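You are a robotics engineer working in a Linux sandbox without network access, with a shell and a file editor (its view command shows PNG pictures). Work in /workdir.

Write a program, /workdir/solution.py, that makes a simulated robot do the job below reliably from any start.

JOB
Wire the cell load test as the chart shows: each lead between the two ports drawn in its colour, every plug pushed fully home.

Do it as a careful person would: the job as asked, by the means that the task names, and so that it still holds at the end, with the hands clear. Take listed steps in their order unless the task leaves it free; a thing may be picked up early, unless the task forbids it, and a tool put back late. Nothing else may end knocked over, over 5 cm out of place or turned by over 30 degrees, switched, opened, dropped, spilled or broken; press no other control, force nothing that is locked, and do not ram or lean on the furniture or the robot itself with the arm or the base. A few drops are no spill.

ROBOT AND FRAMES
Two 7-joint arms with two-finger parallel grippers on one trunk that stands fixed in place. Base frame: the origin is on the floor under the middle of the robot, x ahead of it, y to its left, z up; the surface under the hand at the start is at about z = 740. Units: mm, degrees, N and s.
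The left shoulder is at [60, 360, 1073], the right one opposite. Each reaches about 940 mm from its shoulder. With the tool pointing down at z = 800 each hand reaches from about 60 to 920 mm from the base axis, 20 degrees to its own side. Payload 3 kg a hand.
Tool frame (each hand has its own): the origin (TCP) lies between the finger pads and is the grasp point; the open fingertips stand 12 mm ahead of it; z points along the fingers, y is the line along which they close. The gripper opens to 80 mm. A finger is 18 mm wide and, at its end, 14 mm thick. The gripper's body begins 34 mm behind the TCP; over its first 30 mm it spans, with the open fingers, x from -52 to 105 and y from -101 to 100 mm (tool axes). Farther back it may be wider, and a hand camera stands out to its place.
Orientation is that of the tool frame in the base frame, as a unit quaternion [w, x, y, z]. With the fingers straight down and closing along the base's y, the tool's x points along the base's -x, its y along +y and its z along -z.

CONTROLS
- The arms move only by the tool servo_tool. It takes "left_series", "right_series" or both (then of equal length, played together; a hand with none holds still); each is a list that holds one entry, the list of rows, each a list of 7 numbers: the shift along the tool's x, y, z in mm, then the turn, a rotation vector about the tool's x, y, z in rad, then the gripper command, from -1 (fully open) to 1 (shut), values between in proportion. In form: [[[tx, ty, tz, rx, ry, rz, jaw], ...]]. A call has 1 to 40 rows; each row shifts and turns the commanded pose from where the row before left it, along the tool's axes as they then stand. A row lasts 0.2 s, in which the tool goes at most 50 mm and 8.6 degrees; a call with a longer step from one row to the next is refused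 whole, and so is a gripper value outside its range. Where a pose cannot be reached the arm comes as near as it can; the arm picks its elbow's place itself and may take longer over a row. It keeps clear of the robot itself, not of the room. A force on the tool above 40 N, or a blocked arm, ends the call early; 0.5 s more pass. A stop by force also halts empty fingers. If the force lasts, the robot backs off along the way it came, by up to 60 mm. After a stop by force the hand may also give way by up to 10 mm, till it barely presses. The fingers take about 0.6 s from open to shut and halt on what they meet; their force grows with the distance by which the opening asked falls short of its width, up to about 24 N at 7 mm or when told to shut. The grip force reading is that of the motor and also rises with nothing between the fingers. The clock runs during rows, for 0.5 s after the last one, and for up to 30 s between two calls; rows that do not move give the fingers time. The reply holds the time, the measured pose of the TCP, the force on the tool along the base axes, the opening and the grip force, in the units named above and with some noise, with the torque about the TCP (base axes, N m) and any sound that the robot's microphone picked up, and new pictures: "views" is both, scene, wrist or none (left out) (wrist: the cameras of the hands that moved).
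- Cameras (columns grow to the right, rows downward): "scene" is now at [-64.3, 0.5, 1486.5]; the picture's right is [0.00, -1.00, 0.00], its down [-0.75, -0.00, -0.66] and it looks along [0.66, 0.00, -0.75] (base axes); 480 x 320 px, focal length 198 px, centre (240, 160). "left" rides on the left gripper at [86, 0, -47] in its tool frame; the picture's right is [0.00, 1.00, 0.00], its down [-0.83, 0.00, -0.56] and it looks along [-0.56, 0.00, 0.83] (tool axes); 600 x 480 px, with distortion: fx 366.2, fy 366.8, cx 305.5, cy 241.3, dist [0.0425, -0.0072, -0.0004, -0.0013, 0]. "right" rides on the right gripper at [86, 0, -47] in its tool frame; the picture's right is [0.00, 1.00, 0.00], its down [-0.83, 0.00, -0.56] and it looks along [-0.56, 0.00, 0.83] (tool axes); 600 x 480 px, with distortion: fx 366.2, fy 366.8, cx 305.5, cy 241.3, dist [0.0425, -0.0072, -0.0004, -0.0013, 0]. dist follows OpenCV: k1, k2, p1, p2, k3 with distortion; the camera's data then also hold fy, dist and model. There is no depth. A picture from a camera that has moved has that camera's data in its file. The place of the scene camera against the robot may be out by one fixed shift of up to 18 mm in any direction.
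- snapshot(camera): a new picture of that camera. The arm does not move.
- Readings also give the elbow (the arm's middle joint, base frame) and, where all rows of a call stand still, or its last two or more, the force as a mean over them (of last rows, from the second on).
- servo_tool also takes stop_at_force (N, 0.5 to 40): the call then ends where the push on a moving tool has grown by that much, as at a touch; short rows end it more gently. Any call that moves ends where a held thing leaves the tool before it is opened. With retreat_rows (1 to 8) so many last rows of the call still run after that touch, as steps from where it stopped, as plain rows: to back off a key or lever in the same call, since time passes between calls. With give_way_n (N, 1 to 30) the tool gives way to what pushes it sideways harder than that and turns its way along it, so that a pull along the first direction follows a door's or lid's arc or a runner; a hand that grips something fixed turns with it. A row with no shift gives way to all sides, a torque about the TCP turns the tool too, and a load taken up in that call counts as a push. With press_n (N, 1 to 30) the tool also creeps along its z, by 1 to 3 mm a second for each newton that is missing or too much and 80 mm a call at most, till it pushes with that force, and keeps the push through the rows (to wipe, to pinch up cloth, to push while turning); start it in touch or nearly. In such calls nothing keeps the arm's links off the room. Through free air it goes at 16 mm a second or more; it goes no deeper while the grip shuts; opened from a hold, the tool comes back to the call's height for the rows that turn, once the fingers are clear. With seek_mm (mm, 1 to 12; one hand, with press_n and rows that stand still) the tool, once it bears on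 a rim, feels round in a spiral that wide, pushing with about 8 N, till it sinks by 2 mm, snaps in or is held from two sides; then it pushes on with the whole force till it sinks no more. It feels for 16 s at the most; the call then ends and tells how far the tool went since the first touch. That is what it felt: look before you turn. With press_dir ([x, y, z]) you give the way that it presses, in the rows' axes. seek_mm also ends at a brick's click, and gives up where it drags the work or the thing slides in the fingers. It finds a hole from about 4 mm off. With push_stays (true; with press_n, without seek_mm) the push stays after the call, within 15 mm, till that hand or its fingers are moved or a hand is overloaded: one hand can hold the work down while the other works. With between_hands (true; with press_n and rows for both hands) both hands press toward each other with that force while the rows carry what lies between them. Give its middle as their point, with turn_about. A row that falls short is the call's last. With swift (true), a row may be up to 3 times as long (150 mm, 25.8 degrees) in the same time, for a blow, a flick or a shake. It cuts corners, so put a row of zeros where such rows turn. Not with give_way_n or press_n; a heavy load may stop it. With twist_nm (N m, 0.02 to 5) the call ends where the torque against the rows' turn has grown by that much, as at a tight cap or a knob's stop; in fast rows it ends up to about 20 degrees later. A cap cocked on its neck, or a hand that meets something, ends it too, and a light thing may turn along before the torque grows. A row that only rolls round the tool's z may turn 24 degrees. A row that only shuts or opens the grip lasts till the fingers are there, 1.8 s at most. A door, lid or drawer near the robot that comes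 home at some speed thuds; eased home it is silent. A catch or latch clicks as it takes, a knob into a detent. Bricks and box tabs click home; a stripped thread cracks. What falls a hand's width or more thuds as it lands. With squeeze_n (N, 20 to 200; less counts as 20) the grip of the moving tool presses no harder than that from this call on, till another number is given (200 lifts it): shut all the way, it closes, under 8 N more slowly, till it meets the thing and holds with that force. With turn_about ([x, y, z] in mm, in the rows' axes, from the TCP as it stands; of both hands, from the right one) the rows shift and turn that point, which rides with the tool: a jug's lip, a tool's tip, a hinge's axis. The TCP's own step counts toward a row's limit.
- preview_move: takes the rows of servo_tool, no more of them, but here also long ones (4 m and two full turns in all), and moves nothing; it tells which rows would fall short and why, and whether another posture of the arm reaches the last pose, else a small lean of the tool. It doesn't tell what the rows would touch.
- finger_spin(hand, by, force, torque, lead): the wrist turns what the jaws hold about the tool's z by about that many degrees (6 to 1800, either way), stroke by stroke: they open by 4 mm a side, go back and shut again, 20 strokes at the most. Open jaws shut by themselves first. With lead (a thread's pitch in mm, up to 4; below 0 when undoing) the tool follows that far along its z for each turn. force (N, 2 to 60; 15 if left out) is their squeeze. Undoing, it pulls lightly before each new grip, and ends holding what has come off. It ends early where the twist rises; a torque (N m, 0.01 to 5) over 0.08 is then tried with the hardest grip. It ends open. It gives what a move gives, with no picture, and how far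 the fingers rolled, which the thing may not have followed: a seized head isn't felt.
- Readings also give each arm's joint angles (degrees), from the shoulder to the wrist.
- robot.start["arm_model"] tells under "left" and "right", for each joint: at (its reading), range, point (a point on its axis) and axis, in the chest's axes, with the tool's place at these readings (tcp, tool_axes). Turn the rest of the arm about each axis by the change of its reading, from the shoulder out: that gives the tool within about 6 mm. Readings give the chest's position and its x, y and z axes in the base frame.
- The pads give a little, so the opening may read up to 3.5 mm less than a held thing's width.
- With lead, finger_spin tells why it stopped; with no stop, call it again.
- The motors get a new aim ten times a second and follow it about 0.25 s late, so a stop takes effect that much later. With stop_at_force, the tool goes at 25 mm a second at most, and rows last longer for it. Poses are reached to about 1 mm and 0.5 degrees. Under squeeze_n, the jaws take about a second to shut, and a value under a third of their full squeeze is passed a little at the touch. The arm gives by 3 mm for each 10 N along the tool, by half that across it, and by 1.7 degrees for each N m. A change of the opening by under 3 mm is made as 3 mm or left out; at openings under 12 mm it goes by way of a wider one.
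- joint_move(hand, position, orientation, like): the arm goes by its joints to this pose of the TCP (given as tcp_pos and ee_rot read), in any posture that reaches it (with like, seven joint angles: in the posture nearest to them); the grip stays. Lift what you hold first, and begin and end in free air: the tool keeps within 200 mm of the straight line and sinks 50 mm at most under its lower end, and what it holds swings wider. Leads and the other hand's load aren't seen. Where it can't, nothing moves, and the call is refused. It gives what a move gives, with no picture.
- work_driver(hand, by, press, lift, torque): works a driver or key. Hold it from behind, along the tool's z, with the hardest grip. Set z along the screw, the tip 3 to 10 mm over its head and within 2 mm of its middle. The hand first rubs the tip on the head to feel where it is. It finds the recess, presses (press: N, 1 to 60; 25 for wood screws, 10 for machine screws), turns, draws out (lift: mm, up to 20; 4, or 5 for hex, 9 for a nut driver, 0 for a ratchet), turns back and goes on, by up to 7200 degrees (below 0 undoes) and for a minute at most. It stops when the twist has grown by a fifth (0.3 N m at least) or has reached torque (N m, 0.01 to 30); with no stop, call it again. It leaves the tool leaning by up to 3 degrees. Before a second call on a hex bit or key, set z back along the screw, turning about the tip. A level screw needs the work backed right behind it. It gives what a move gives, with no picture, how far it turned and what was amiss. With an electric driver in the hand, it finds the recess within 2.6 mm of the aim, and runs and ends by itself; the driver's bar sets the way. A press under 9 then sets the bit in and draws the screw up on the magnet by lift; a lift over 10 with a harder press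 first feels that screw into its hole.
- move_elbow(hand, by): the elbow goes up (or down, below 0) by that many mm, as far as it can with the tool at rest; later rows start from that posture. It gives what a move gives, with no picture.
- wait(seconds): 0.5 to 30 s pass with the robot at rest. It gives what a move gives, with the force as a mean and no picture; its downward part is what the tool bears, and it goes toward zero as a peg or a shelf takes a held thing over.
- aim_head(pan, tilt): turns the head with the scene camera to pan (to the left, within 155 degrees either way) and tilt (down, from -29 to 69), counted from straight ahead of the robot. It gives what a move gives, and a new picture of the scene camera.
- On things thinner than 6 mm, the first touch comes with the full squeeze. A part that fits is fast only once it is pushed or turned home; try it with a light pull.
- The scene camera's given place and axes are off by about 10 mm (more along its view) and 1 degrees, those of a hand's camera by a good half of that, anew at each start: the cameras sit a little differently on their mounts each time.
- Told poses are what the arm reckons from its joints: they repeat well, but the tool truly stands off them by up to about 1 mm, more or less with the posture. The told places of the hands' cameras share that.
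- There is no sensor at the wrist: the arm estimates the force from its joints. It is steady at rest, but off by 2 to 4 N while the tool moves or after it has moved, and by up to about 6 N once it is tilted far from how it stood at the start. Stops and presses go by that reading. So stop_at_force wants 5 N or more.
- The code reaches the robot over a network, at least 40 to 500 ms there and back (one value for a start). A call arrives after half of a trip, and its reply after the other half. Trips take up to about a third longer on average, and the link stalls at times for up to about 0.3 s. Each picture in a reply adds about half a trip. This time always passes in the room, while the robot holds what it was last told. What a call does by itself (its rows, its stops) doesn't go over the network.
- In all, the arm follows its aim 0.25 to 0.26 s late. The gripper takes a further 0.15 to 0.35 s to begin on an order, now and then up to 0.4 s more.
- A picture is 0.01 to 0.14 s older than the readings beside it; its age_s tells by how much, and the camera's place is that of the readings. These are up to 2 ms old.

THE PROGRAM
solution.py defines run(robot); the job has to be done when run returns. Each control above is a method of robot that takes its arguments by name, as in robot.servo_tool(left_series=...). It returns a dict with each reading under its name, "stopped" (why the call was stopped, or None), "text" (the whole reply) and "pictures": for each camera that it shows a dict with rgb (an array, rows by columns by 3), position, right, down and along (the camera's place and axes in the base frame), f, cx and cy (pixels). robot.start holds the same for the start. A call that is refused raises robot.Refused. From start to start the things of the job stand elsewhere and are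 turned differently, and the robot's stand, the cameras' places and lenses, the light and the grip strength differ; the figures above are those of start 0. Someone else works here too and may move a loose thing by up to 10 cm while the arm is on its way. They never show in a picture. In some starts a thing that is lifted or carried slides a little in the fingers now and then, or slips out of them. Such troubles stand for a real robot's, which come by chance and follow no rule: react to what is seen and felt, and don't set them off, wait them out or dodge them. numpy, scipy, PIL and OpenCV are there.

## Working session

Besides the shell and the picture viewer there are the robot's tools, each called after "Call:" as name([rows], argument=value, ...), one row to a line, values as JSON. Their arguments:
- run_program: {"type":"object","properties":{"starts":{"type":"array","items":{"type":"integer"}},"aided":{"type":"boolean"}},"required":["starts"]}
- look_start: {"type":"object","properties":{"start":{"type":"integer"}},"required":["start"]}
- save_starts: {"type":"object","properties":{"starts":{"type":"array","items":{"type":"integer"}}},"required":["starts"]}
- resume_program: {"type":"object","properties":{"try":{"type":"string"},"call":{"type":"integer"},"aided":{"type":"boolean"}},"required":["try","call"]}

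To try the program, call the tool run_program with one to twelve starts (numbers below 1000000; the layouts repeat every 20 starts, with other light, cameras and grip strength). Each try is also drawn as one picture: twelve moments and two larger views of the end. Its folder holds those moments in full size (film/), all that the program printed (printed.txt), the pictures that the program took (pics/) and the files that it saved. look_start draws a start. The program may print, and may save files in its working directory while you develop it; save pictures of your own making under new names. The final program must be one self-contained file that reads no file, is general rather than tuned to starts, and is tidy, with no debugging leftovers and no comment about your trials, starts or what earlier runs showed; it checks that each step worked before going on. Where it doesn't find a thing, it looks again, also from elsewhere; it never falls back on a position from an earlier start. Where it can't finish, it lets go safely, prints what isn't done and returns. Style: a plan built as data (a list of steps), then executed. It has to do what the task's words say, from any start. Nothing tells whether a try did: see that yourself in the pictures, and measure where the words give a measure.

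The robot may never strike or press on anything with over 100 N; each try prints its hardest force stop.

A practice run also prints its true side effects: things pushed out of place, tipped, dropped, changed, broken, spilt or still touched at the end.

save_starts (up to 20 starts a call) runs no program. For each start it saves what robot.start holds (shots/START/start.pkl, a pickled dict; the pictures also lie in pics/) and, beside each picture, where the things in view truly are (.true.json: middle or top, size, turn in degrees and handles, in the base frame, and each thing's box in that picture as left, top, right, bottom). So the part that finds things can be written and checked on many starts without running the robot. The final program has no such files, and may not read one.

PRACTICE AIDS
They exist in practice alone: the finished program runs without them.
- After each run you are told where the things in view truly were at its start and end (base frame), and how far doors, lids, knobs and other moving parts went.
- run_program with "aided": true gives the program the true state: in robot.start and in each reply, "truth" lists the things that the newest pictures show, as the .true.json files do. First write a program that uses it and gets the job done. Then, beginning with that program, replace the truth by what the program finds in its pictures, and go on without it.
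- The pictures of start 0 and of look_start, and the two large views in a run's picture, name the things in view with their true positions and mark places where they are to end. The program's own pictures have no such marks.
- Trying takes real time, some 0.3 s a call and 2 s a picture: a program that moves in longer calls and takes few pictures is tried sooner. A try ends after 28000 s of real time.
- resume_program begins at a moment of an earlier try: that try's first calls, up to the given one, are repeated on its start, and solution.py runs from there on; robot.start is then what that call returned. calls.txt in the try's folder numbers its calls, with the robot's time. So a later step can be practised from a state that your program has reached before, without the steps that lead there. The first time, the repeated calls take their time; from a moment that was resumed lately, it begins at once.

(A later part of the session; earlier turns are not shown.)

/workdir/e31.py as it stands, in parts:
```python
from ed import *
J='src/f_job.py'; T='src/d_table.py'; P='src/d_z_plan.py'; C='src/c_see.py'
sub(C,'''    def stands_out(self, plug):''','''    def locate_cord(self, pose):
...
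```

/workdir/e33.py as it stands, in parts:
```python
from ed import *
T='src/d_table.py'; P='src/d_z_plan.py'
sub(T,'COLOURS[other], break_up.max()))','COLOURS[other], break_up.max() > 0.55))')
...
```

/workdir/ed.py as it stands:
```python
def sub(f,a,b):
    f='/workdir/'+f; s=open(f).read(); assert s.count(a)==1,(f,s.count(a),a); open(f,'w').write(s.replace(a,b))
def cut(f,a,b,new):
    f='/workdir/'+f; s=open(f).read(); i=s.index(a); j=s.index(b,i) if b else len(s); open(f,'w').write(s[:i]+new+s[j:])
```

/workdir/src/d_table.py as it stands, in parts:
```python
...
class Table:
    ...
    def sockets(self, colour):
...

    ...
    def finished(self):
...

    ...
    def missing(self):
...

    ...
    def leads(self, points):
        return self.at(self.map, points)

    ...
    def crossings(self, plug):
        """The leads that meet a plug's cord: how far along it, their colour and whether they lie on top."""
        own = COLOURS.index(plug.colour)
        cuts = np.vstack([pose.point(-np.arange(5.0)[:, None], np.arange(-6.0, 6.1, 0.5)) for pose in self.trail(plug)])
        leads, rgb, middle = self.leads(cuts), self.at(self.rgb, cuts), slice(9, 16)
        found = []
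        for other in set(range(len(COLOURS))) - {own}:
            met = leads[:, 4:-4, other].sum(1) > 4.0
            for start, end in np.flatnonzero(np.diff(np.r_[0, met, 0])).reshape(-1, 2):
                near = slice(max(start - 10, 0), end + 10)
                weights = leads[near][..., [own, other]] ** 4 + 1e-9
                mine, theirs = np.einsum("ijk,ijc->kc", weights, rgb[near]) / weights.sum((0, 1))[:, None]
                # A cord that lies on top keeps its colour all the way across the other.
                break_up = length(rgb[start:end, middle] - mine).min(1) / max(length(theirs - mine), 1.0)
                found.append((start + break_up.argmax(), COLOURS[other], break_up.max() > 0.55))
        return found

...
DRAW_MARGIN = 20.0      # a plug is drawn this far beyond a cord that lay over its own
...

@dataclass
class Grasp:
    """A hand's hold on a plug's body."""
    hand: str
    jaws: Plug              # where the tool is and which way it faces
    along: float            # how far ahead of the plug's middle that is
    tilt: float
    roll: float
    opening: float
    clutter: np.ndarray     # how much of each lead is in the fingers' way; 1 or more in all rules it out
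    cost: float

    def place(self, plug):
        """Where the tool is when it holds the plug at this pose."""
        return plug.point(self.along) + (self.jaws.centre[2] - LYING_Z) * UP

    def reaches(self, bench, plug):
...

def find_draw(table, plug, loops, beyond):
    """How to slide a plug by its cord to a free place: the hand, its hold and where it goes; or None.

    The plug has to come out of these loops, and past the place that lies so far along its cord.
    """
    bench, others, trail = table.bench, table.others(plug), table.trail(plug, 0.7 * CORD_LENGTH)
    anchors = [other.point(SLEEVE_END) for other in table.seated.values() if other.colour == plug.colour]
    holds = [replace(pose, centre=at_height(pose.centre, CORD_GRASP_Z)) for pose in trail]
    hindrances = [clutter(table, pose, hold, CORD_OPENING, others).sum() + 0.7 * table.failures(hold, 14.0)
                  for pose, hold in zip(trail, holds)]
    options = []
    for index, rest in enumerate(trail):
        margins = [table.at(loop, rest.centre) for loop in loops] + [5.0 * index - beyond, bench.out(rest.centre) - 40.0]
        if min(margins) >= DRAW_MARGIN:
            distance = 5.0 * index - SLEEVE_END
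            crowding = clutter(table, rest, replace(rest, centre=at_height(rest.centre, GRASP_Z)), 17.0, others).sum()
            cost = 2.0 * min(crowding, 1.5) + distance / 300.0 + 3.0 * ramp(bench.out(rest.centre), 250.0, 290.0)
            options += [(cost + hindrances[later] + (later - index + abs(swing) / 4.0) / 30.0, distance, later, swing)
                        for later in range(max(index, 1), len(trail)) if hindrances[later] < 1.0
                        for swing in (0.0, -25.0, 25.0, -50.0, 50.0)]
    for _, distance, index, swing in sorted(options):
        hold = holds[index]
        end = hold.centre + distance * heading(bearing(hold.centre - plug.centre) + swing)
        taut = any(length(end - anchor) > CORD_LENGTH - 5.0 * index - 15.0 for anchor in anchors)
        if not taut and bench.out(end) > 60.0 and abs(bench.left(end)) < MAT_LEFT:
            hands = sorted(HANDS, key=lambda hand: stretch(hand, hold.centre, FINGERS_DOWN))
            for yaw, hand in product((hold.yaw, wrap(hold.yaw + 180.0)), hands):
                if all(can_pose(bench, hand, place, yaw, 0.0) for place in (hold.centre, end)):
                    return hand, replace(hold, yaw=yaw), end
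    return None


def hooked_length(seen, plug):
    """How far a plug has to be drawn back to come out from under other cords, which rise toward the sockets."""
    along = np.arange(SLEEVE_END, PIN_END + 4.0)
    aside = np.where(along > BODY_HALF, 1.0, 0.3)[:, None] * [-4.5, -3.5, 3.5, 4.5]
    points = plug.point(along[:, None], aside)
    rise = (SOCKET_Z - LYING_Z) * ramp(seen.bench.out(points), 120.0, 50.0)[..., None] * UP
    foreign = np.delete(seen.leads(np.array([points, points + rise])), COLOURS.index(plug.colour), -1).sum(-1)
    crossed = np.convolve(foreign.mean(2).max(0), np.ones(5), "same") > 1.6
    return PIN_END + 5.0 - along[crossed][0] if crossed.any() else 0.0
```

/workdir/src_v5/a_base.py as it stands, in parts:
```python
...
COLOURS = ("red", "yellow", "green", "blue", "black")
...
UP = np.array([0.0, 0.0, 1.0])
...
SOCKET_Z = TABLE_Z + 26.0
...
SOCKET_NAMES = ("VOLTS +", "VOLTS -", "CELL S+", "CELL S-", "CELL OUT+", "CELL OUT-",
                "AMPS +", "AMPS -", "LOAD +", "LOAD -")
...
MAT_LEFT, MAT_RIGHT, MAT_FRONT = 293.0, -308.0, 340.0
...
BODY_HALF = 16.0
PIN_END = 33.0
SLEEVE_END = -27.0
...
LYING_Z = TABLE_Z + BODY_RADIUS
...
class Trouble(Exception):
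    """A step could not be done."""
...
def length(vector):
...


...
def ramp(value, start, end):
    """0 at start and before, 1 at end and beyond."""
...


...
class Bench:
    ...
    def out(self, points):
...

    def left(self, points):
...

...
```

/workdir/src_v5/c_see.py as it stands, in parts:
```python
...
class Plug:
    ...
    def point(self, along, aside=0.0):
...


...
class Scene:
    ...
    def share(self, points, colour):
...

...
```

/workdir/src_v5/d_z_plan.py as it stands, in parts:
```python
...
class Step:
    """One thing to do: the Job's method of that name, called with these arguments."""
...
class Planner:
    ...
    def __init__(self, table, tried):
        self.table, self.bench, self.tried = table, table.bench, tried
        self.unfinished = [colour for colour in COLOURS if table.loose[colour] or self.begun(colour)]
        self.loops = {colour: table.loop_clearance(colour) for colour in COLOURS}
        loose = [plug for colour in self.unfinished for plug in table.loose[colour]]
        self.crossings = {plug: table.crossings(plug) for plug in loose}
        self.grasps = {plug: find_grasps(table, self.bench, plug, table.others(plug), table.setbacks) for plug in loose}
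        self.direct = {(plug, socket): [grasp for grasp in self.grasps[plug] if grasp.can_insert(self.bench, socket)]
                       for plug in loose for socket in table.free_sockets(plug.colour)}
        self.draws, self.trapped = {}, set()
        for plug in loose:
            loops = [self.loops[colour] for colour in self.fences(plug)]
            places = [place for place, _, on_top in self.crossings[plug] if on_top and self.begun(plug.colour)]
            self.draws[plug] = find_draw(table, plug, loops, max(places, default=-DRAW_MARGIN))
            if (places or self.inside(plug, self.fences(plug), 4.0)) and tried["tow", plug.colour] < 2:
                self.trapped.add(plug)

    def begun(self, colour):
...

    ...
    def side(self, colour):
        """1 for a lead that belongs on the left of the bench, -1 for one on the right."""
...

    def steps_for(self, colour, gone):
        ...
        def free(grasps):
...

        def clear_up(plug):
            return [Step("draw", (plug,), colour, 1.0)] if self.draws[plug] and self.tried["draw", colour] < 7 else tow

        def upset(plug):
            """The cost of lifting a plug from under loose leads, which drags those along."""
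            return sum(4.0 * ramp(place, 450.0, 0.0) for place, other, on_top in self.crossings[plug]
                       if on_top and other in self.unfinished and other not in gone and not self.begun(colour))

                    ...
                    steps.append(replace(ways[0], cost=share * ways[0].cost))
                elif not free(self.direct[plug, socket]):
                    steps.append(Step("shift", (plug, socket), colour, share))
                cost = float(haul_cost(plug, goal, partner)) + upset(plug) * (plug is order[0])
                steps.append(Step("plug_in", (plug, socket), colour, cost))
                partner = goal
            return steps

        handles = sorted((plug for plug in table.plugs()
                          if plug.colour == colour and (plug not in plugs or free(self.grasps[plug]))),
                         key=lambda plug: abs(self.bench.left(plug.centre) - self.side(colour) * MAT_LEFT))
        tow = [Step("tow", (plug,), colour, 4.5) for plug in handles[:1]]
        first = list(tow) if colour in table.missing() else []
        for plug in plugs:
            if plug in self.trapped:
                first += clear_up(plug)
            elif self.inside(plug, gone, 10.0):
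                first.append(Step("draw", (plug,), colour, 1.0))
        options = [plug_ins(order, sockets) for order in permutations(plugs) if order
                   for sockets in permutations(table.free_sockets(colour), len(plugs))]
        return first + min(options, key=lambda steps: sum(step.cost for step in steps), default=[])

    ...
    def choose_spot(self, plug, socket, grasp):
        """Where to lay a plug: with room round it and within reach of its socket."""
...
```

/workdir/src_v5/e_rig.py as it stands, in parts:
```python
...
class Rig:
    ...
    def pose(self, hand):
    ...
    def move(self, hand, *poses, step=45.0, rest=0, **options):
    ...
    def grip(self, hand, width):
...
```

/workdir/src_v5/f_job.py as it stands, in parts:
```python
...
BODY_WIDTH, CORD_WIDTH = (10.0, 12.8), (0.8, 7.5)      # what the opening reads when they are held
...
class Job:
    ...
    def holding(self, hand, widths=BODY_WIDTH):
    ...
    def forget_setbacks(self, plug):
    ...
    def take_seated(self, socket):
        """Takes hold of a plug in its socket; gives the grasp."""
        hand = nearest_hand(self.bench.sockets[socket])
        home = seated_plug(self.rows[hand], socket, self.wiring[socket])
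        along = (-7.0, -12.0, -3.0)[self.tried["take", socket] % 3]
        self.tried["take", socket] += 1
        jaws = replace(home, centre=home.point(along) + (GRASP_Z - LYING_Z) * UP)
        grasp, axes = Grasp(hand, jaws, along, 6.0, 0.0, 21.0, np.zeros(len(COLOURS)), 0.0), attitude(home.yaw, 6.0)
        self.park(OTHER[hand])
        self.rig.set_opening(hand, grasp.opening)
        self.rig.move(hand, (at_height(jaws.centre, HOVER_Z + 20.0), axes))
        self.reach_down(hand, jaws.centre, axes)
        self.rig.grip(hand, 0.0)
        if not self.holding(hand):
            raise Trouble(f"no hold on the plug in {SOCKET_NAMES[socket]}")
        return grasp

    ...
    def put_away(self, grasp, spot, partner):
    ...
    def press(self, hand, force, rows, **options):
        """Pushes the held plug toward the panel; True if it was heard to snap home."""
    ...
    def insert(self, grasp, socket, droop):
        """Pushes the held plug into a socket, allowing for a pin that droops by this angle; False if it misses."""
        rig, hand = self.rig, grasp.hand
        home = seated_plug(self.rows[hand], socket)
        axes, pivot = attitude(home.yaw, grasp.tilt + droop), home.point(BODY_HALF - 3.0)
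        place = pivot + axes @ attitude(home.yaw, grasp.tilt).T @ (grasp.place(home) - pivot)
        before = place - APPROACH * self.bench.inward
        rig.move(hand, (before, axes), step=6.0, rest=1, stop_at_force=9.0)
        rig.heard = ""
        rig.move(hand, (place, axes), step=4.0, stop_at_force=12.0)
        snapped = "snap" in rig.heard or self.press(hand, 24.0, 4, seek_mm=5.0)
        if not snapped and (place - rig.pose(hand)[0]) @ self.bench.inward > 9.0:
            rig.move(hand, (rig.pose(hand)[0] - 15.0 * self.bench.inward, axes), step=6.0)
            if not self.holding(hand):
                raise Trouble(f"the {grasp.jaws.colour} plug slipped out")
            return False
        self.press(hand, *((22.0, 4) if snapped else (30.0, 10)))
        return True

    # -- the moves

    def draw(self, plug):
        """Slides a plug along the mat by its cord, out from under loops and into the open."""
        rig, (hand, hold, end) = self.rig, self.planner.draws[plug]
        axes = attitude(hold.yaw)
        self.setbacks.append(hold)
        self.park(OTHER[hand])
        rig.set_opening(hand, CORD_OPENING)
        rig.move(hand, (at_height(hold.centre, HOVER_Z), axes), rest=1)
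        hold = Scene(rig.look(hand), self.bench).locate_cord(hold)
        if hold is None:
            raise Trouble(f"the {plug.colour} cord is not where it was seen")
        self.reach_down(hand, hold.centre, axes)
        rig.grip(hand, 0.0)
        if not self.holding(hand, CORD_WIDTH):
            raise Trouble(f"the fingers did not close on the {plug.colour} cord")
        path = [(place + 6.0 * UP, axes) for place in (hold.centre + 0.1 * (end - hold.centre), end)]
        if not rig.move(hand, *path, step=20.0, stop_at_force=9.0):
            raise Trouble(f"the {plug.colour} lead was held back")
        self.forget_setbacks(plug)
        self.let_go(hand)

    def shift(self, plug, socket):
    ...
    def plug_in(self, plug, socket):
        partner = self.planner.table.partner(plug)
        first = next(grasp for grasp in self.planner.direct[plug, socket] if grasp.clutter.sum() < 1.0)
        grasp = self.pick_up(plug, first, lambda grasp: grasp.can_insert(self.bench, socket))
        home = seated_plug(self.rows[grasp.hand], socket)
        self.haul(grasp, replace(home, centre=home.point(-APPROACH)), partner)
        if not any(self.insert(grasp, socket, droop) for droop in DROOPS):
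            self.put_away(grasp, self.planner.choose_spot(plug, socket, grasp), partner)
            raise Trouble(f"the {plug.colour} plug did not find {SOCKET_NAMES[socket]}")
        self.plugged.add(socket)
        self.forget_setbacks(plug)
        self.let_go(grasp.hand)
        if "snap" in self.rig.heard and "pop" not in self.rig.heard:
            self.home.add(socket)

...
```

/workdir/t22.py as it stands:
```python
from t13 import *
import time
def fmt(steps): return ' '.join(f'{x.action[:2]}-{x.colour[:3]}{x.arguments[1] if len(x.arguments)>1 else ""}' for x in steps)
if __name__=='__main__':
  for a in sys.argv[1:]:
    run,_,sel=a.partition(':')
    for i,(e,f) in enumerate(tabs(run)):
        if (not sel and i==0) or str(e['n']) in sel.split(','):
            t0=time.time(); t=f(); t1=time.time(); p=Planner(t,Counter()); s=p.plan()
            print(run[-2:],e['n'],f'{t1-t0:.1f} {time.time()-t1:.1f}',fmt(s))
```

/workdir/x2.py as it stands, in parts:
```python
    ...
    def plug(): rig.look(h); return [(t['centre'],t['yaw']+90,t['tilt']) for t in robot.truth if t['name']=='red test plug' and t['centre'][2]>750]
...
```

```bash
cd /workdir && python3 - <<'E'
from ed import *
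cut('src/d_table.py','def hooked_length',None,'''def hooked_length(seen, plug):
    """How far a plug has to be drawn back to come out from under cords, which rise toward the sockets."""
    along = np.arange(SLEEVE_END, PIN_END + 4.0)
    aside = np.where(along > BODY_HALF, 1.0, 0.3)[:, None] * [-4.5, -3.5, 3.5, 4.5]
    points = plug.point(along[:, None], aside)
    rise = (SOCKET_Z - LYING_Z) * ramp(seen.bench.out(points), 120.0, 50.0)[..., None] * UP
    foreign = np.delete(seen.leads(np.array([points, points + rise])), COLOURS.index(plug.colour), -1).sum(-1)
    crossed = np.convolve(foreign.mean(2).max(0), np.ones(5), "same") > 1.6
    own = seen.share(plug.point(along[:, None], np.array([-10.5, 10.5])), plug.colour)
    crossed |= cv2.dilate(own, np.ones((15, 1))).min(1) > 0.6
    return PIN_END + 5.0 - along[crossed][0] if crossed.any() else 0.0
''')
sub('src/d_table.py','''                found.append((start + break_up.argmax(), COLOURS[other], break_up.max() > 0.55))
''','''                place = start + break_up.argmax()
                on_plug = any(length(body.centre - cuts[place, 12]) < 22.0 for body in self.loose[COLOURS[other]])
                found.append((place, COLOURS[other], break_up.max() > 0.55 and not on_plug))
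''')
cut('src/d_table.py','def find_draw','    bench, others, trail','''@dataclass
class Draw:
    """A way to slide a plug by its cord: the hand, its hold, where that goes and the leads that the plug passes."""
    hand: str
    hold: Plug
    end: np.ndarray
    passes: set


def find_draw(table, plug, loops, beyond, loose_crossings):
    """The best way to slide a plug to a free place, or None.

    The plug has to come out of these loops and past the place that lies so far along its cord.
    It should stop short of the loose leads that cross its cord, which it would rake along.
    """
''')
sub('src/d_table.py','''            options += [(cost + hindrances''','''            cost += 2.0 * len(passed(distance))
            options += [(cost + hindrances''')
sub('src/d_table.py','''    options = []
    for index, rest in enumerate(trail):''','''
    def passed(distance):
        return {colour for place, colour in loose_crossings if place < distance - 10.0}

    options = []
    for index, rest in enumerate(trail):''')
sub('src/d_table.py','return hand, replace(hold, yaw=yaw), end','return Draw(hand, replace(hold, yaw=yaw), end, passed(distance))')
cut('src/d_z_plan.py','            places = [place for place','            if (places or self.inside','''            loose_crossings = [(place, colour) for place, colour, _ in self.crossings[plug] if table.loose[colour]]
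            places = [place for place, colour, on_top in self.crossings[plug]
                      if on_top and self.begun(plug.colour) and colour in table.finished()]
            self.draws[plug] = find_draw(table, plug, loops, max(places, default=-DRAW_MARGIN), loose_crossings)
''')
sub('src/d_z_plan.py','''            return [Step("draw", (plug,), colour, 1.0)] if self.draws[plug] and self.tried["draw", colour] < 7 else tow
''','''            if self.draws[plug] is None or self.tried["draw", colour] > 6:
                return tow
            return [Step("draw", (plug,), colour, 1.0 + 2.0 * len(self.draws[plug].passes - gone))]
''')
sub('src/d_z_plan.py','''                       if on_top and other in self.unfinished and other not in gone and not self.begun(colour))''','''                       if on_top and other in self.unfinished and other not in gone)''')
cut('src/d_z_plan.py','        handles = sorted((plug','        for plug in plugs:\n            if plug in self.trapped','''        handles = [plug for plug in table.seated.values() if plug.colour == colour] or sorted(
            (plug for plug in plugs if free(self.grasps[plug])),
            key=lambda plug: abs(self.bench.left(plug.centre) - self.side(colour) * MAT_LEFT))
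        tow = [Step("tow", (plug,), colour, 4.5) for plug in handles[:1]]
        keeps_missing = self.tried["miss", colour] >= 2
        first = list(tow) if colour in table.missing() or keeps_missing else []
''')
cut('src/f_job.py','        snapped = "snap" in rig.heard or','    # -- the moves','''        snapped = "snap" in rig.heard or self.press(hand, 24.0, 4, seek_mm=5.0)
        if snapped:
            self.press(hand, 22.0, 4)
        elif (place - rig.pose(hand)[0]) @ self.bench.inward < 9.0:
            snapped = self.press(hand, 30.0, 10)
        if not snapped:
            rig.move(hand, (before, axes), step=6.0, stop_at_force=25.0)
        if snapped or not self.holding(hand):
            self.plugged.add(socket)
        return socket in self.plugged

''')
sub('src/f_job.py','''        rig, (hand, hold, end) = self.rig, self.planner.draws[plug]
''','''        rig, draw = self.rig, self.planner.draws[plug]
        hand, hold, end = draw.hand, draw.hold, draw.end
''')
sub('src/f_job.py','''            self.put_away(grasp, self.planner.choose_spot(plug, socket, grasp), partner)
            raise Trouble(f"the {plug.colour} plug did not find {SOCKET_NAMES[socket]}")
        self.plugged.add(socket)
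''','''            self.tried["miss", plug.colour] += 1
            self.put_away(grasp, self.planner.choose_spot(plug, socket, grasp), partner)
            raise Trouble(f"the {plug.colour} plug did not snap into {SOCKET_NAMES[socket]}")
        del self.tried["miss", plug.colour]
''')
sub('src/f_job.py','''        self.forget_setbacks(plug)
        above = grasp''','''        self.forget_setbacks(plug)
        del self.tried["miss", plug.colour]
        above = grasp''')
E
sh mk.sh && python3 t22.py 020_start25:104,117,130,156 020_start26:64,150,182,255 020_start28:134,147,197 020_start31:66,115,199 020_start38:100,113,143,204,312,325
```

```text
25 104 1.5 1.1 pl-blu1 pl-blu3 pl-bla9 dr-gre pl-gre8 pl-gre7 dr-yel dr-yel pl-yel0 pl-yel2
25 117 1.7 1.2 sh-bla9 pl-bla9 pl-gre8 pl-gre7 pl-blu1 pl-blu3 dr-yel dr-yel pl-yel0 pl-yel2
25 130 1.7 1.0 to-blu sh-blu3 pl-blu3 pl-blu1 dr-bla pl-bla9 dr-gre pl-gre8 pl-gre7 to-yel dr-yel pl-yel0 pl-yel2
25 156 1.6 1.1 pl-bla9 pl-blu1 pl-blu3 dr-gre pl-gre8 pl-gre7 dr-yel pl-yel2 pl-yel0
26 64 1.5 1.5 pl-bla9 pl-gre8 pl-gre7 dr-yel pl-yel0 pl-yel2 pl-red6 pl-red4 pl-blu3 pl-blu1
26 150 1.3 0.8 pl-yel2 dr-red pl-red6 pl-red4 pl-blu3 pl-blu1
26 182 1.3 0.8 pl-red6 pl-red4 pl-yel2 pl-blu3 pl-blu1
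26 255 1.1 0.7 dr-red pl-red6 pl-red4 pl-blu3 pl-blu1
28 134 1.2 0.7 pl-red4 pl-bla5 pl-bla9 sh-blu3 pl-blu3 sh-blu1 pl-blu1
28 147 1.3 0.7 to-red pl-red4 dr-bla pl-bla9 dr-bla pl-bla5 sh-blu3 pl-blu3 sh-blu1 pl-blu1
28 197 1.1 0.7 dr-bla pl-bla5 dr-bla pl-bla9 sh-blu3 pl-blu3 sh-blu1 pl-blu1
31 66 1.5 1.5 pl-yel2 pl-bla9 pl-bla5 pl-red6 pl-red4 dr-gre pl-gre8 pl-gre7 pl-blu3 pl-blu1
31 115 1.3 1.2 pl-bla9 dr-bla pl-bla5 dr-yel pl-yel2 dr-red dr-red pl-red6 sh-red4 pl-red4 pl-blu3 pl-blu1
31 199 1.3 0.8 dr-yel pl-yel2 pl-bla5 pl-bla9 pl-blu3 pl-blu1
38 100 1.8 1.1 pl-gre7 pl-blu3 pl-blu1 pl-yel0 pl-yel2 dr-red pl-red6 pl-red4
38 113 1.7 1.1 pl-gre7 dr-blu pl-blu3 dr-blu pl-blu1 dr-yel pl-yel0 dr-yel pl-yel2 pl-red4 pl-red6
38 143 1.1 0.9 dr-red dr-red dr-red pl-red4 dr-red pl-red6 dr-yel dr-yel pl-yel2 dr-yel pl-yel0 dr-blu dr-blu dr-blu pl-blu3 dr-blu pl-blu1
38 204 1.3 0.8 pl-red6 pl-blu3 pl-blu1 dr-yel dr-yel pl-yel2 dr-yel pl-yel0
38 312 1.4 0.5 dr-yel pl-yel0 dr-yel pl-yel2
38 325 1.4 0.5 dr-yel pl-yel0 dr-yel pl-yel2
```

```bash
cd /workdir && python3 - <<'E'
from ed import *
sub('src/f_job.py','''        self.rig.grip(hand, 0.0)
        if not self.holding(hand):
            raise Trouble(f"no hold on''','''        if self.rig.grip(hand, 0.0) < BODY_WIDTH[0]:
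            self.plugged.discard(socket)
        if not self.holding(hand):
            raise Trouble(f"no hold on''')
E
sh mk.sh
```

```text
(no output)
```

Call:
run_program(starts=[40,41,42,43,44,45,46,47,48,49])

```text
start 40: the program ran to its end; ended at 816 s after 280 calls; force stops 0; side effects: none; picture: runs/021_start40/film.png
truly, at the start (base frame, mm): yellow test lead middle [491.0, -36.0, 743.0]; yellow test plug middle [598.0, 27.0, 746.0], turned -72.0 degrees; yellow test plug middle [614.0, -23.0, 746.0], turned -72.0 degrees; blue test lead middle [412.0, -198.0, 743.0]; blue test plug middle [530.0, -154.0, 746.0], turned -84.0 degrees; blue test plug middle [532.0, -207.0, 746.0], turned -76.0 degrees; red test lead middle [526.0, 98.0, 743.0]; red test plug middle [644.0, 133.0, 746.0], turned -86.0 degrees; red test plug middle [648.0, 81.0, 746.0], turned -86.0 degrees; green test lead middle [479.0, 206.0, 743.0]; green test plug middle [585.0, 268.0, 746.0], turned -72.0 degrees; green test plug middle [602.0, 219.0, 746.0], turned -72.0 degrees; black test lead middle [488.0, -168.0, 743.0]; black test plug middle [596.0, -108.0, 746.0], turned -73.0 degrees; black test plug middle [611.0, -158.0, 746.0], turned -73.0 degrees; dipole lid middle [642.0, -355.0, 746.0], turned -82.0 degrees
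truly, at the end (base frame, mm): yellow test lead middle [604.0, 203.0, 753.0]; yellow test plug middle [718.0, 130.0, 766.0], turned -90.0 degrees; blue test lead middle [613.0, 143.0, 752.0]; blue test plug middle [718.0, 90.0, 766.0], turned -90.0 degrees; red test lead middle [601.0, -6.0, 752.0]; red test plug middle [718.0, 50.0, 766.0], turned -90.0 degrees; red test plug middle [718.0, -66.0, 766.0], turned -90.0 degrees; green test lead middle [600.0, -142.0, 752.0]; green test plug middle [719.0, -106.0, 766.0], turned -90.0 degrees; green test plug middle [718.0, -182.0, 766.0], turned -90.0 degrees; black test lead middle [615.0, -106.0, 753.0]; black test plug middle [718.0, 10.0, 766.0], turned -90.0 degrees; black test plug middle [718.0, -222.0, 766.0], turned -90.0 degrees; green director element middle [537.0, -417.0, 753.0], turned -94.0 degrees; black dipole element middle [537.0, -479.0, 757.0], turned -88.0 degrees; orange director element middle [537.0, -356.0, 753.0], turned -87.0 degrees
All ten plugs are home as the chart shows.

start 41: the program ran to its end; ended at 879 s after 314 calls; force stops 0; side effects: none; picture: runs/021_start41/film.png
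truly, at the start (base frame, mm): yellow test lead middle [578.0, -130.0, 743.0]; yellow test plug middle [687.0, -71.0, 746.0], turned -74.0 degrees; yellow test plug middle [701.0, -120.0, 746.0], turned -74.0 degrees; blue test lead middle [424.0, -228.0, 739.0]; blue test plug middle [544.0, -201.0, 746.0], turned -89.0 degrees; blue test plug middle [545.0, -253.0, 746.0], turned -89.0 degrees; red test lead middle [583.0, 41.0, 744.0]; red test plug middle [705.0, 23.0, 746.0], turned -113.0 degrees; red test plug middle [685.0, -26.0, 746.0], turned -104.0 degrees; green test lead middle [574.0, 59.0, 744.0]; green test plug middle [674.0, 130.0, 746.0], turned -69.0 degrees; green test plug middle [695.0, 83.0, 746.0], turned -67.0 degrees; black test lead middle [614.0, -270.0, 743.0]; black test plug middle [729.0, -239.0, 746.0], turned -87.0 degrees; black test plug middle [731.0, -290.0, 746.0], turned -87.0 degrees; orange director element middle [587.0, -456.0, 753.0], turned -87.0 degrees
truly, at the end (base frame, mm): yellow test lead middle [652.0, 99.0, 752.0]; yellow test plug middle [768.0, 146.0, 766.0], turned -90.0 degrees; yellow test plug middle [768.0, 30.0, 766.0], turned -90.0 degrees; blue test lead middle [651.0, 50.0, 753.0]; blue test plug middle [768.0, 106.0, 766.0], turned -90.0 degrees; blue test plug middle [768.0, -10.0, 766.0], turned -90.0 degrees; red test lead middle [651.0, -107.0, 752.0]; red test plug middle [769.0, -50.0, 766.0], turned -90.0 degrees; red test plug middle [769.0, -166.0, 766.0], turned -90.0 degrees; green test lead middle [650.0, -245.0, 752.0]; green test plug middle [769.0, -206.0, 766.0], turned -90.0 degrees; green test plug middle [769.0, -282.0, 766.0], turned -90.0 degrees; black test lead middle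 [666.0, -203.0, 750.0]; black test plug middle [769.0, -90.0, 766.0], turned -90.0 degrees; black test plug middle [769.0, -322.0, 766.0], turned -90.0 degrees; orange director element middle [587.0, -456.0, 753.0], turned -87.0 degrees
All ten plugs are home as the chart shows.

start 42: the program ran to its end; ended at 1042 s after 360 calls; force stops 0; side effects: none; picture: runs/021_start42/film.png
truly, at the start (base frame, mm): yellow test lead middle [516.0, -22.0, 743.0]; yellow test plug middle [637.0, 1.0, 746.0], turned -92.0 degrees; yellow test plug middle [636.0, -51.0, 746.0], turned -91.0 degrees; blue test lead middle [438.0, -76.0, 741.0]; blue test plug middle [561.0, -60.0, 746.0], turned -88.0 degrees; blue test plug middle [555.0, -111.0, 746.0], turned -96.0 degrees; red test lead middle [562.0, 63.0, 743.0]; red test plug middle [681.0, 94.0, 746.0], turned -88.0 degrees; red test plug middle [684.0, 42.0, 746.0], turned -87.0 degrees; green test lead middle [567.0, 305.0, 743.0]; green test plug middle [683.0, 264.0, 746.0], turned -122.0 degrees; green test plug middle [656.0, 220.0, 746.0], turned -122.0 degrees; black test lead middle [582.0, -92.0, 742.0]; black test plug middle [706.0, -65.0, 746.0], turned -111.0 degrees; black test plug middle [687.0, -113.0, 746.0], turned -111.0 degrees; orange director element middle [587.0, -356.0, 753.0], turned -87.0 degrees
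truly, at the end (base frame, mm): yellow test lead middle [651.0, 189.0, 752.0]; yellow test plug middle [768.0, 130.0, 766.0], turned -90.0 degrees; blue test lead middle [651.0, 150.0, 752.0]; blue test plug middle [768.0, 90.0, 766.0], turned -90.0 degrees; red test lead middle [651.0, -7.0, 753.0]; red test plug middle [768.0, 50.0, 766.0], turned -90.0 degrees; red test plug middle [768.0, -66.0, 766.0], turned -90.0 degrees; green test lead middle [651.0, -150.0, 766.0]; green test plug middle [768.0, -106.0, 766.0], turned 90.0 degrees; green test plug middle [768.0, -182.0, 766.0], turned -91.0 degrees; black test lead middle [668.0, -116.0, 752.0]; black test plug middle [768.0, 10.0, 766.0], turned -90.0 degrees; black test plug middle [768.0, -222.0, 766.0], turned -90.0 degrees; aerial boom middle [485.0, -566.0, 747.0], turned -90.0 degrees; green director element middle [587.0, -417.0, 753.0], turned -94.0 degrees; black dipole element middle [587.0, -479.0, 757.0], turned -88.0 degrees
All ten plugs are home as the chart shows.

start 43: the program ran to its end; ended at 1169 s after 406 calls; force stops 0; side effects: none; picture: runs/021_start43/film.png
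truly, at the start (base frame, mm): yellow test lead middle [520.0, -44.0, 743.0]; yellow test plug middle [637.0, -3.0, 746.0], turned -83.0 degrees; yellow test plug middle [642.0, -53.0, 746.0], turned -83.0 degrees; blue test lead middle [436.0, -187.0, 743.0]; blue test plug middle [558.0, -167.0, 746.0], turned -93.0 degrees; blue test plug middle [555.0, -219.0, 746.0], turned -93.0 degrees; red test lead middle [466.0, 62.0, 744.0]; red test plug middle [583.0, 99.0, 746.0], turned -82.0 degrees; red test plug middle [589.0, 47.0, 746.0], turned -86.0 degrees; green test lead middle [496.0, 121.0, 743.0]; green test plug middle [595.0, 194.0, 746.0], turned -65.0 degrees; green test plug middle [617.0, 147.0, 746.0], turned -68.0 degrees; black test lead middle [548.0, -98.0, 743.0]; black test plug middle [670.0, -104.0, 746.0], turned -101.0 degrees; black test plug middle [658.0, -154.0, 746.0], turned -106.0 degrees; orange director element middle [537.0, -406.0, 753.0], turned -87.0 degrees
truly, at the end (base frame, mm): yellow test lead middle [625.0, 130.0, 753.0]; yellow test plug middle [718.0, 80.0, 766.0], turned 90.0 degrees; blue test lead middle [613.0, 92.0, 754.0]; blue test plug middle [718.0, 40.0, 766.0], turned -90.0 degrees; blue test plug middle [718.0, 156.0, 766.0], turned -90.0 degrees; red test lead middle [601.0, -60.0, 753.0]; red test plug middle [718.0, 0.0, 766.0], turned -90.0 degrees; red test plug middle [719.0, -116.0, 766.0], turned -90.0 degrees; green test lead middle [600.0, -196.0, 753.0]; green test plug middle [718.0, -156.0, 766.0], turned -89.0 degrees; green test plug middle [719.0, -232.0, 766.0], turned -90.0 degrees; black test lead middle [617.0, -156.0, 753.0]; black test plug middle [719.0, -40.0, 766.0],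 turned -90.0 degrees; black test plug middle [719.0, -272.0, 766.0], turned -90.0 degrees; orange director element middle [537.0, -406.0, 753.0], turned -87.0 degrees; green director element middle [537.0, -467.0, 753.0], turned -94.0 degrees
All ten plugs are home as the chart shows.

start 44: the program ran to its end; ended at 1219 s after 441 calls; force stops 1, the hardest at 40 N; side effects: none; picture: runs/021_start44/film.png
truly, at the start (base frame, mm): yellow test lead middle [491.0, -64.0, 743.0]; yellow test plug middle [614.0, -67.0, 746.0], turned -103.0 degrees; yellow test plug middle [602.0, -118.0, 746.0], turned -103.0 degrees; blue test lead middle [426.0, -354.0, 743.0]; blue test plug middle [509.0, -263.0, 746.0], turned -54.0 degrees; blue test plug middle [539.0, -305.0, 746.0], turned -54.0 degrees; red test lead middle [414.0, -24.0, 744.0]; red test plug middle [526.0, 34.0, 746.0], turned -74.0 degrees; red test plug middle [535.0, -19.0, 746.0], turned -73.0 degrees; green test lead middle [443.0, 106.0, 743.0]; green test plug middle [564.0, 131.0, 746.0], turned -91.0 degrees; green test plug middle [563.0, 79.0, 746.0], turned -91.0 degrees; black test lead middle [501.0, -265.0, 743.0]; black test plug middle [618.0, -226.0, 746.0], turned -84.0 degrees; black test plug middle [624.0, -277.0, 746.0], turned -84.0 degrees; orange director element middle [487.0, -456.0, 753.0], turned -87.0 degrees
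truly, at the end (base frame, mm): yellow test lead middle [555.0, 104.0, 756.0]; yellow test plug middle [668.0, 146.0, 766.0], turned -90.0 degrees; yellow test plug middle [668.0, 30.0, 766.0], turned -90.0 degrees; blue test lead middle [552.0, 59.0, 751.0]; blue test plug middle [668.0, 106.0, 766.0], turned -89.0 degrees; blue test plug middle [668.0, -10.0, 766.0], turned -91.0 degrees; red test lead middle [551.0, -107.0, 752.0]; red test plug middle [669.0, -50.0, 766.0], turned -90.0 degrees; red test plug middle [669.0, -166.0, 766.0], turned -90.0 degrees; green test lead middle [553.0, -227.0, 761.0]; green test plug middle [669.0, -282.0, 766.0], turned -90.0 degrees; green test plug middle [669.0, -206.0, 766.0], turned 90.0 degrees; black test lead middle [565.0, -205.0, 753.0]; black test plug middle [669.0, -90.0, 766.0], turned -90.0 degrees; black test plug middle [669.0, -322.0, 766.0], turned -90.0 degrees; orange director element middle [487.0, -456.0, 753.0], turned -87.0 degrees
All ten plugs are home as the chart shows.

start 45: the program ran to its end; ended at 890 s after 319 calls; force stops 0; side effects: none; picture: runs/021_start45/film.png
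truly, at the start (base frame, mm): yellow test lead middle [425.0, -103.0, 743.0]; yellow test plug middle [525.0, -30.0, 746.0], turned -67.0 degrees; yellow test plug middle [546.0, -78.0, 746.0], turned -66.0 degrees; blue test lead middle [450.0, -259.0, 743.0]; blue test plug middle [572.0, -246.0, 746.0], turned -96.0 degrees; blue test plug middle [567.0, -298.0, 746.0], turned -96.0 degrees; red test lead middle [496.0, -45.0, 743.0]; red test plug middle [615.0, -7.0, 746.0], turned -83.0 degrees; red test plug middle [617.0, -60.0, 746.0], turned -84.0 degrees; green test lead middle [468.0, 147.0, 743.0]; green test plug middle [586.0, 180.0, 746.0], turned -87.0 degrees; green test plug middle [589.0, 128.0, 746.0], turned -87.0 degrees; black test lead middle [488.0, -210.0, 743.0]; black test plug middle [581.0, -130.0, 746.0], turned -61.0 degrees; black test plug middle [606.0, -176.0, 746.0], turned -61.0 degrees; dipole lid middle [592.0, -405.0, 746.0], turned -82.0 degrees
truly, at the end (base frame, mm): yellow test lead middle [553.0, 149.0, 753.0]; yellow test plug middle [668.0, 196.0, 766.0], turned -90.0 degrees; yellow test plug middle [668.0, 80.0, 766.0], turned -90.0 degrees; blue test lead middle [553.0, 86.0, 752.0]; blue test plug middle [668.0, 40.0, 766.0], turned -90.0 degrees; blue test plug middle [668.0, 156.0, 766.0], turned -90.0 degrees; red test lead middle [551.0, -59.0, 752.0]; red test plug middle [668.0, 0.0, 766.0], turned -90.0 degrees; red test plug middle [669.0, -116.0, 766.0], turned -90.0 degrees; green test lead middle [578.0, -220.0, 760.0]; green test plug middle [669.0, -232.0, 766.0], turned 90.0 degrees; green test plug middle [669.0, -156.0, 766.0], turned 90.0 degrees; black test lead middle [566.0, -154.0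, 753.0]; black test plug middle [668.0, -40.0, 766.0], turned -90.0 degrees; black test plug middle [669.0, -272.0, 766.0], turned -90.0 degrees; orange director element middle [487.0, -406.0, 753.0], turned -87.0 degrees
All ten plugs are home as the chart shows.

start 46: the program ran to its end; ended at 841 s after 270 calls; force stops 0; side effects: none; picture: runs/021_start46/film.png
truly, at the start (base frame, mm): yellow test lead middle [460.0, -128.0, 743.0]; yellow test plug middle [582.0, -137.0, 746.0], turned -105.0 degrees; yellow test plug middle [569.0, -188.0, 746.0], turned -105.0 degrees; blue test lead middle [465.0, -406.0, 743.0]; blue test plug middle [577.0, -353.0, 746.0], turned -77.0 degrees; blue test plug middle [588.0, -404.0, 746.0], turned -77.0 degrees; red test lead middle [496.0, -94.0, 743.0]; red test plug middle [600.0, -30.0, 746.0], turned -72.0 degrees; red test plug middle [619.0, -79.0, 746.0], turned -71.0 degrees; green test lead middle [477.0, 34.0, 743.0]; green test plug middle [593.0, 76.0, 746.0], turned -82.0 degrees; green test plug middle [600.0, 24.0, 746.0], turned -82.0 degrees; black test lead middle [418.0, -202.0, 743.0]; black test plug middle [537.0, -236.0, 746.0], turned -118.0 degrees; black test plug middle [512.0, -281.0, 746.0], turned -118.0 degrees; orange director element middle [487.0, -506.0, 753.0], turned -87.0 degrees
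truly, at the end (base frame, mm): yellow test lead middle [584.0, -4.0, 755.0]; yellow test plug middle [668.0, -20.0, 766.0], turned -90.0 degrees; yellow test plug middle [668.0, 96.0, 766.0], turned -90.0 degrees; blue test lead middle [562.0, -3.0, 755.0]; blue test plug middle [668.0, -60.0, 766.0], turned -90.0 degrees; blue test plug middle [668.0, 56.0, 766.0], turned -90.0 degrees; red test lead middle [580.0, -125.0, 754.0]; red test plug middle [668.0, -100.0, 766.0], turned 90.0 degrees; red test plug middle [668.0, -216.0, 766.0], turned 90.0 degrees; green test lead middle [550.0, -295.0, 750.0]; green test plug middle [667.0, -256.0, 766.0], turned -90.0 degrees; green test plug middle [668.0, -332.0, 766.0], turned -90.0 degrees; black test lead middle [566.0, -254.0, 755.0]; black test plug middle [668.0, -140.0, 766.0], turned -90.0 degrees; black test plug middle [668.0, -372.0, 766.0], turned -90.0 degrees; orange director element middle [487.0, -506.0, 753.0], turned -87.0 degrees
All ten plugs are home as the chart shows.

start 47: the program ran to its end; ended at 704 s after 242 calls; force stops 0; side effects: none; picture: runs/021_start47/film.png
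truly, at the start (base frame, mm): yellow test lead middle [491.0, -58.0, 743.0]; yellow test plug middle [614.0, -47.0, 746.0], turned -97.0 degrees; yellow test plug middle [608.0, -98.0, 746.0], turned -97.0 degrees; blue test lead middle [454.0, -313.0, 743.0]; blue test plug middle [574.0, -283.0, 746.0], turned -88.0 degrees; blue test plug middle [575.0, -335.0, 746.0], turned -88.0 degrees; red test lead middle [481.0, 27.0, 743.0]; red test plug middle [595.0, 74.0, 746.0], turned -80.0 degrees; red test plug middle [604.0, 22.0, 746.0], turned -80.0 degrees; green test lead middle [458.0, 199.0, 743.0]; green test plug middle [580.0, 218.0, 746.0], turned -93.0 degrees; green test plug middle [577.0, 166.0, 746.0], turned -93.0 degrees; black test lead middle [396.0, -113.0, 743.0]; black test plug middle [518.0, -97.0, 746.0], turned -95.0 degrees; black test plug middle [514.0, -149.0, 746.0], turned -95.0 degrees; orange director element middle [487.0, -406.0, 753.0], turned -87.0 degrees
truly, at the end (base frame, mm): yellow test lead middle [552.0, 141.0, 751.0]; yellow test plug middle [668.0, 196.0, 766.0], turned -90.0 degrees; yellow test plug middle [668.0, 80.0, 766.0], turned -90.0 degrees; blue test lead middle [563.0, 92.0, 753.0]; blue test plug middle [668.0, 40.0, 766.0], turned -90.0 degrees; blue test plug middle [668.0, 156.0, 766.0], turned -90.0 degrees; red test lead middle [551.0, -59.0, 753.0]; red test plug middle [668.0, 0.0, 766.0], turned -90.0 degrees; red test plug middle [669.0, -116.0, 766.0], turned -90.0 degrees; green test lead middle [550.0, -195.0, 750.0]; green test plug middle [669.0, -156.0, 766.0], turned -90.0 degrees; green test plug middle [669.0, -232.0, 766.0], turned -90.0 degrees; black test lead middle [565.0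, -155.0, 753.0]; black test plug middle [668.0, -40.0, 766.0], turned -90.0 degrees; black test plug middle [669.0, -272.0, 766.0], turned -90.0 degrees; orange director element middle [487.0, -406.0, 753.0], turned -87.0 degrees
All ten plugs are home as the chart shows.

start 48: the program ran to its end; ended at 914 s after 326 calls; force stops 0; side effects: none; picture: runs/021_start48/film.png
truly, at the start (base frame, mm): yellow test lead middle [604.0, -16.0, 745.0]; yellow test plug middle [716.0, 34.0, 746.0], turned -78.0 degrees; yellow test plug middle [726.0, -17.0, 746.0], turned -78.0 degrees; blue test lead middle [551.0, -290.0, 743.0]; blue test plug middle [648.0, -213.0, 746.0], turned -64.0 degrees; blue test plug middle [670.0, -260.0, 746.0], turned -64.0 degrees; red test lead middle [519.0, 90.0, 743.0]; red test plug middle [630.0, 145.0, 746.0], turned -76.0 degrees; red test plug middle [641.0, 94.0, 746.0], turned -76.0 degrees; green test lead middle [538.0, 195.0, 743.0]; green test plug middle [654.0, 237.0, 746.0], turned -82.0 degrees; green test plug middle [661.0, 185.0, 746.0], turned -82.0 degrees; black test lead middle [454.0, 30.0, 742.0]; black test plug middle [576.0, 46.0, 746.0], turned -93.0 degrees; black test plug middle [572.0, -5.0, 746.0], turned -98.0 degrees; orange director element middle [587.0, -356.0, 753.0], turned -87.0 degrees
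truly, at the end (base frame, mm): yellow test lead middle [655.0, 180.0, 754.0]; yellow test plug middle [768.0, 130.0, 766.0], turned -89.0 degrees; blue test lead middle [651.0, 143.0, 752.0]; blue test plug middle [768.0, 90.0, 766.0], turned -90.0 degrees; red test lead middle [652.0, -11.0, 750.0]; red test plug middle [768.0, 50.0, 766.0], turned -90.0 degrees; red test plug middle [768.0, -66.0, 766.0], turned -90.0 degrees; green test lead middle [650.0, -142.0, 751.0]; green test plug middle [769.0, -106.0, 766.0], turned -90.0 degrees; green test plug middle [768.0, -182.0, 766.0], turned -90.0 degrees; black test lead middle [665.0, -107.0, 755.0]; black test plug middle [768.0, 10.0, 766.0], turned -90.0 degrees; black test plug middle [769.0, -222.0, 766.0], turned -90.0 degrees; aerial boom middle [485.0, -566.0, 747.0], turned -90.0 degrees; green director element middle [587.0, -417.0, 753.0], turned -94.0 degrees; black dipole element middle [587.0, -478.0, 757.0], turned -88.0 degrees
All ten plugs are home as the chart shows.

start 49: the program ran to its end; ended at 824 s after 308 calls; force stops 0; side effects: none; picture: runs/021_start49/film.png
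truly, at the start (base frame, mm): yellow test lead middle [511.0, 55.0, 743.0]; yellow test plug middle [632.0, 70.0, 746.0], turned -92.0 degrees; yellow test plug middle [631.0, 18.0, 746.0], turned -93.0 degrees; blue test lead middle [402.0, -146.0, 743.0]; red test lead middle [430.0, 206.0, 744.0]; red test plug middle [553.0, 196.0, 746.0], turned -104.0 degrees; red test plug middle [538.0, 147.0, 746.0], turned -109.0 degrees; green test lead middle [447.0, 265.0, 743.0]; green test plug middle [566.0, 297.0, 746.0], turned -86.0 degrees; green test plug middle [569.0, 245.0, 746.0], turned -93.0 degrees; black test lead middle [435.0, -15.0, 743.0]; black test plug middle [558.0, -5.0, 746.0], turned -94.0 degrees; black test plug middle [550.0, -50.0, 746.0], turned -96.0 degrees; dipole lid middle [592.0, -305.0, 746.0], turned -82.0 degrees; orange director element middle [487.0, -306.0, 753.0], turned -87.0 degrees; green director element middle [487.0, -367.0, 753.0], turned -94.0 degrees
truly, at the end (base frame, mm): yellow test lead middle [553.0, 220.0, 757.0]; yellow test plug middle [668.0, 180.0, 766.0], turned -9.0 degrees; blue test lead middle [564.0, 189.0, 755.0]; blue test plug middle [668.0, 140.0, 766.0], turned -90.0 degrees; red test lead middle [551.0, 41.0, 753.0]; red test plug middle [668.0, 100.0, 766.0], turned -90.0 degrees; red test plug middle [668.0, -16.0, 766.0], turned -90.0 degrees; green test lead middle [550.0, -93.0, 752.0]; green test plug middle [669.0, -56.0, 766.0], turned -90.0 degrees; green test plug middle [669.0, -132.0, 766.0], turned -90.0 degrees; black test lead middle [566.0, -55.0, 752.0]; black test plug middle [668.0, 60.0, 766.0], turned -90.0 degrees; black test plug middle [669.0, -172.0, 766.0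], turned -90.0 degrees; black dipole element middle [487.0, -428.0, 757.0], turned -88.0 degrees; purple director element middle [487.0, -489.0, 753.0], turned -92.0 degrees; green director element middle [487.0, -367.0, 753.0], turned -94.0 degrees
All ten plugs are home as the chart shows.
```

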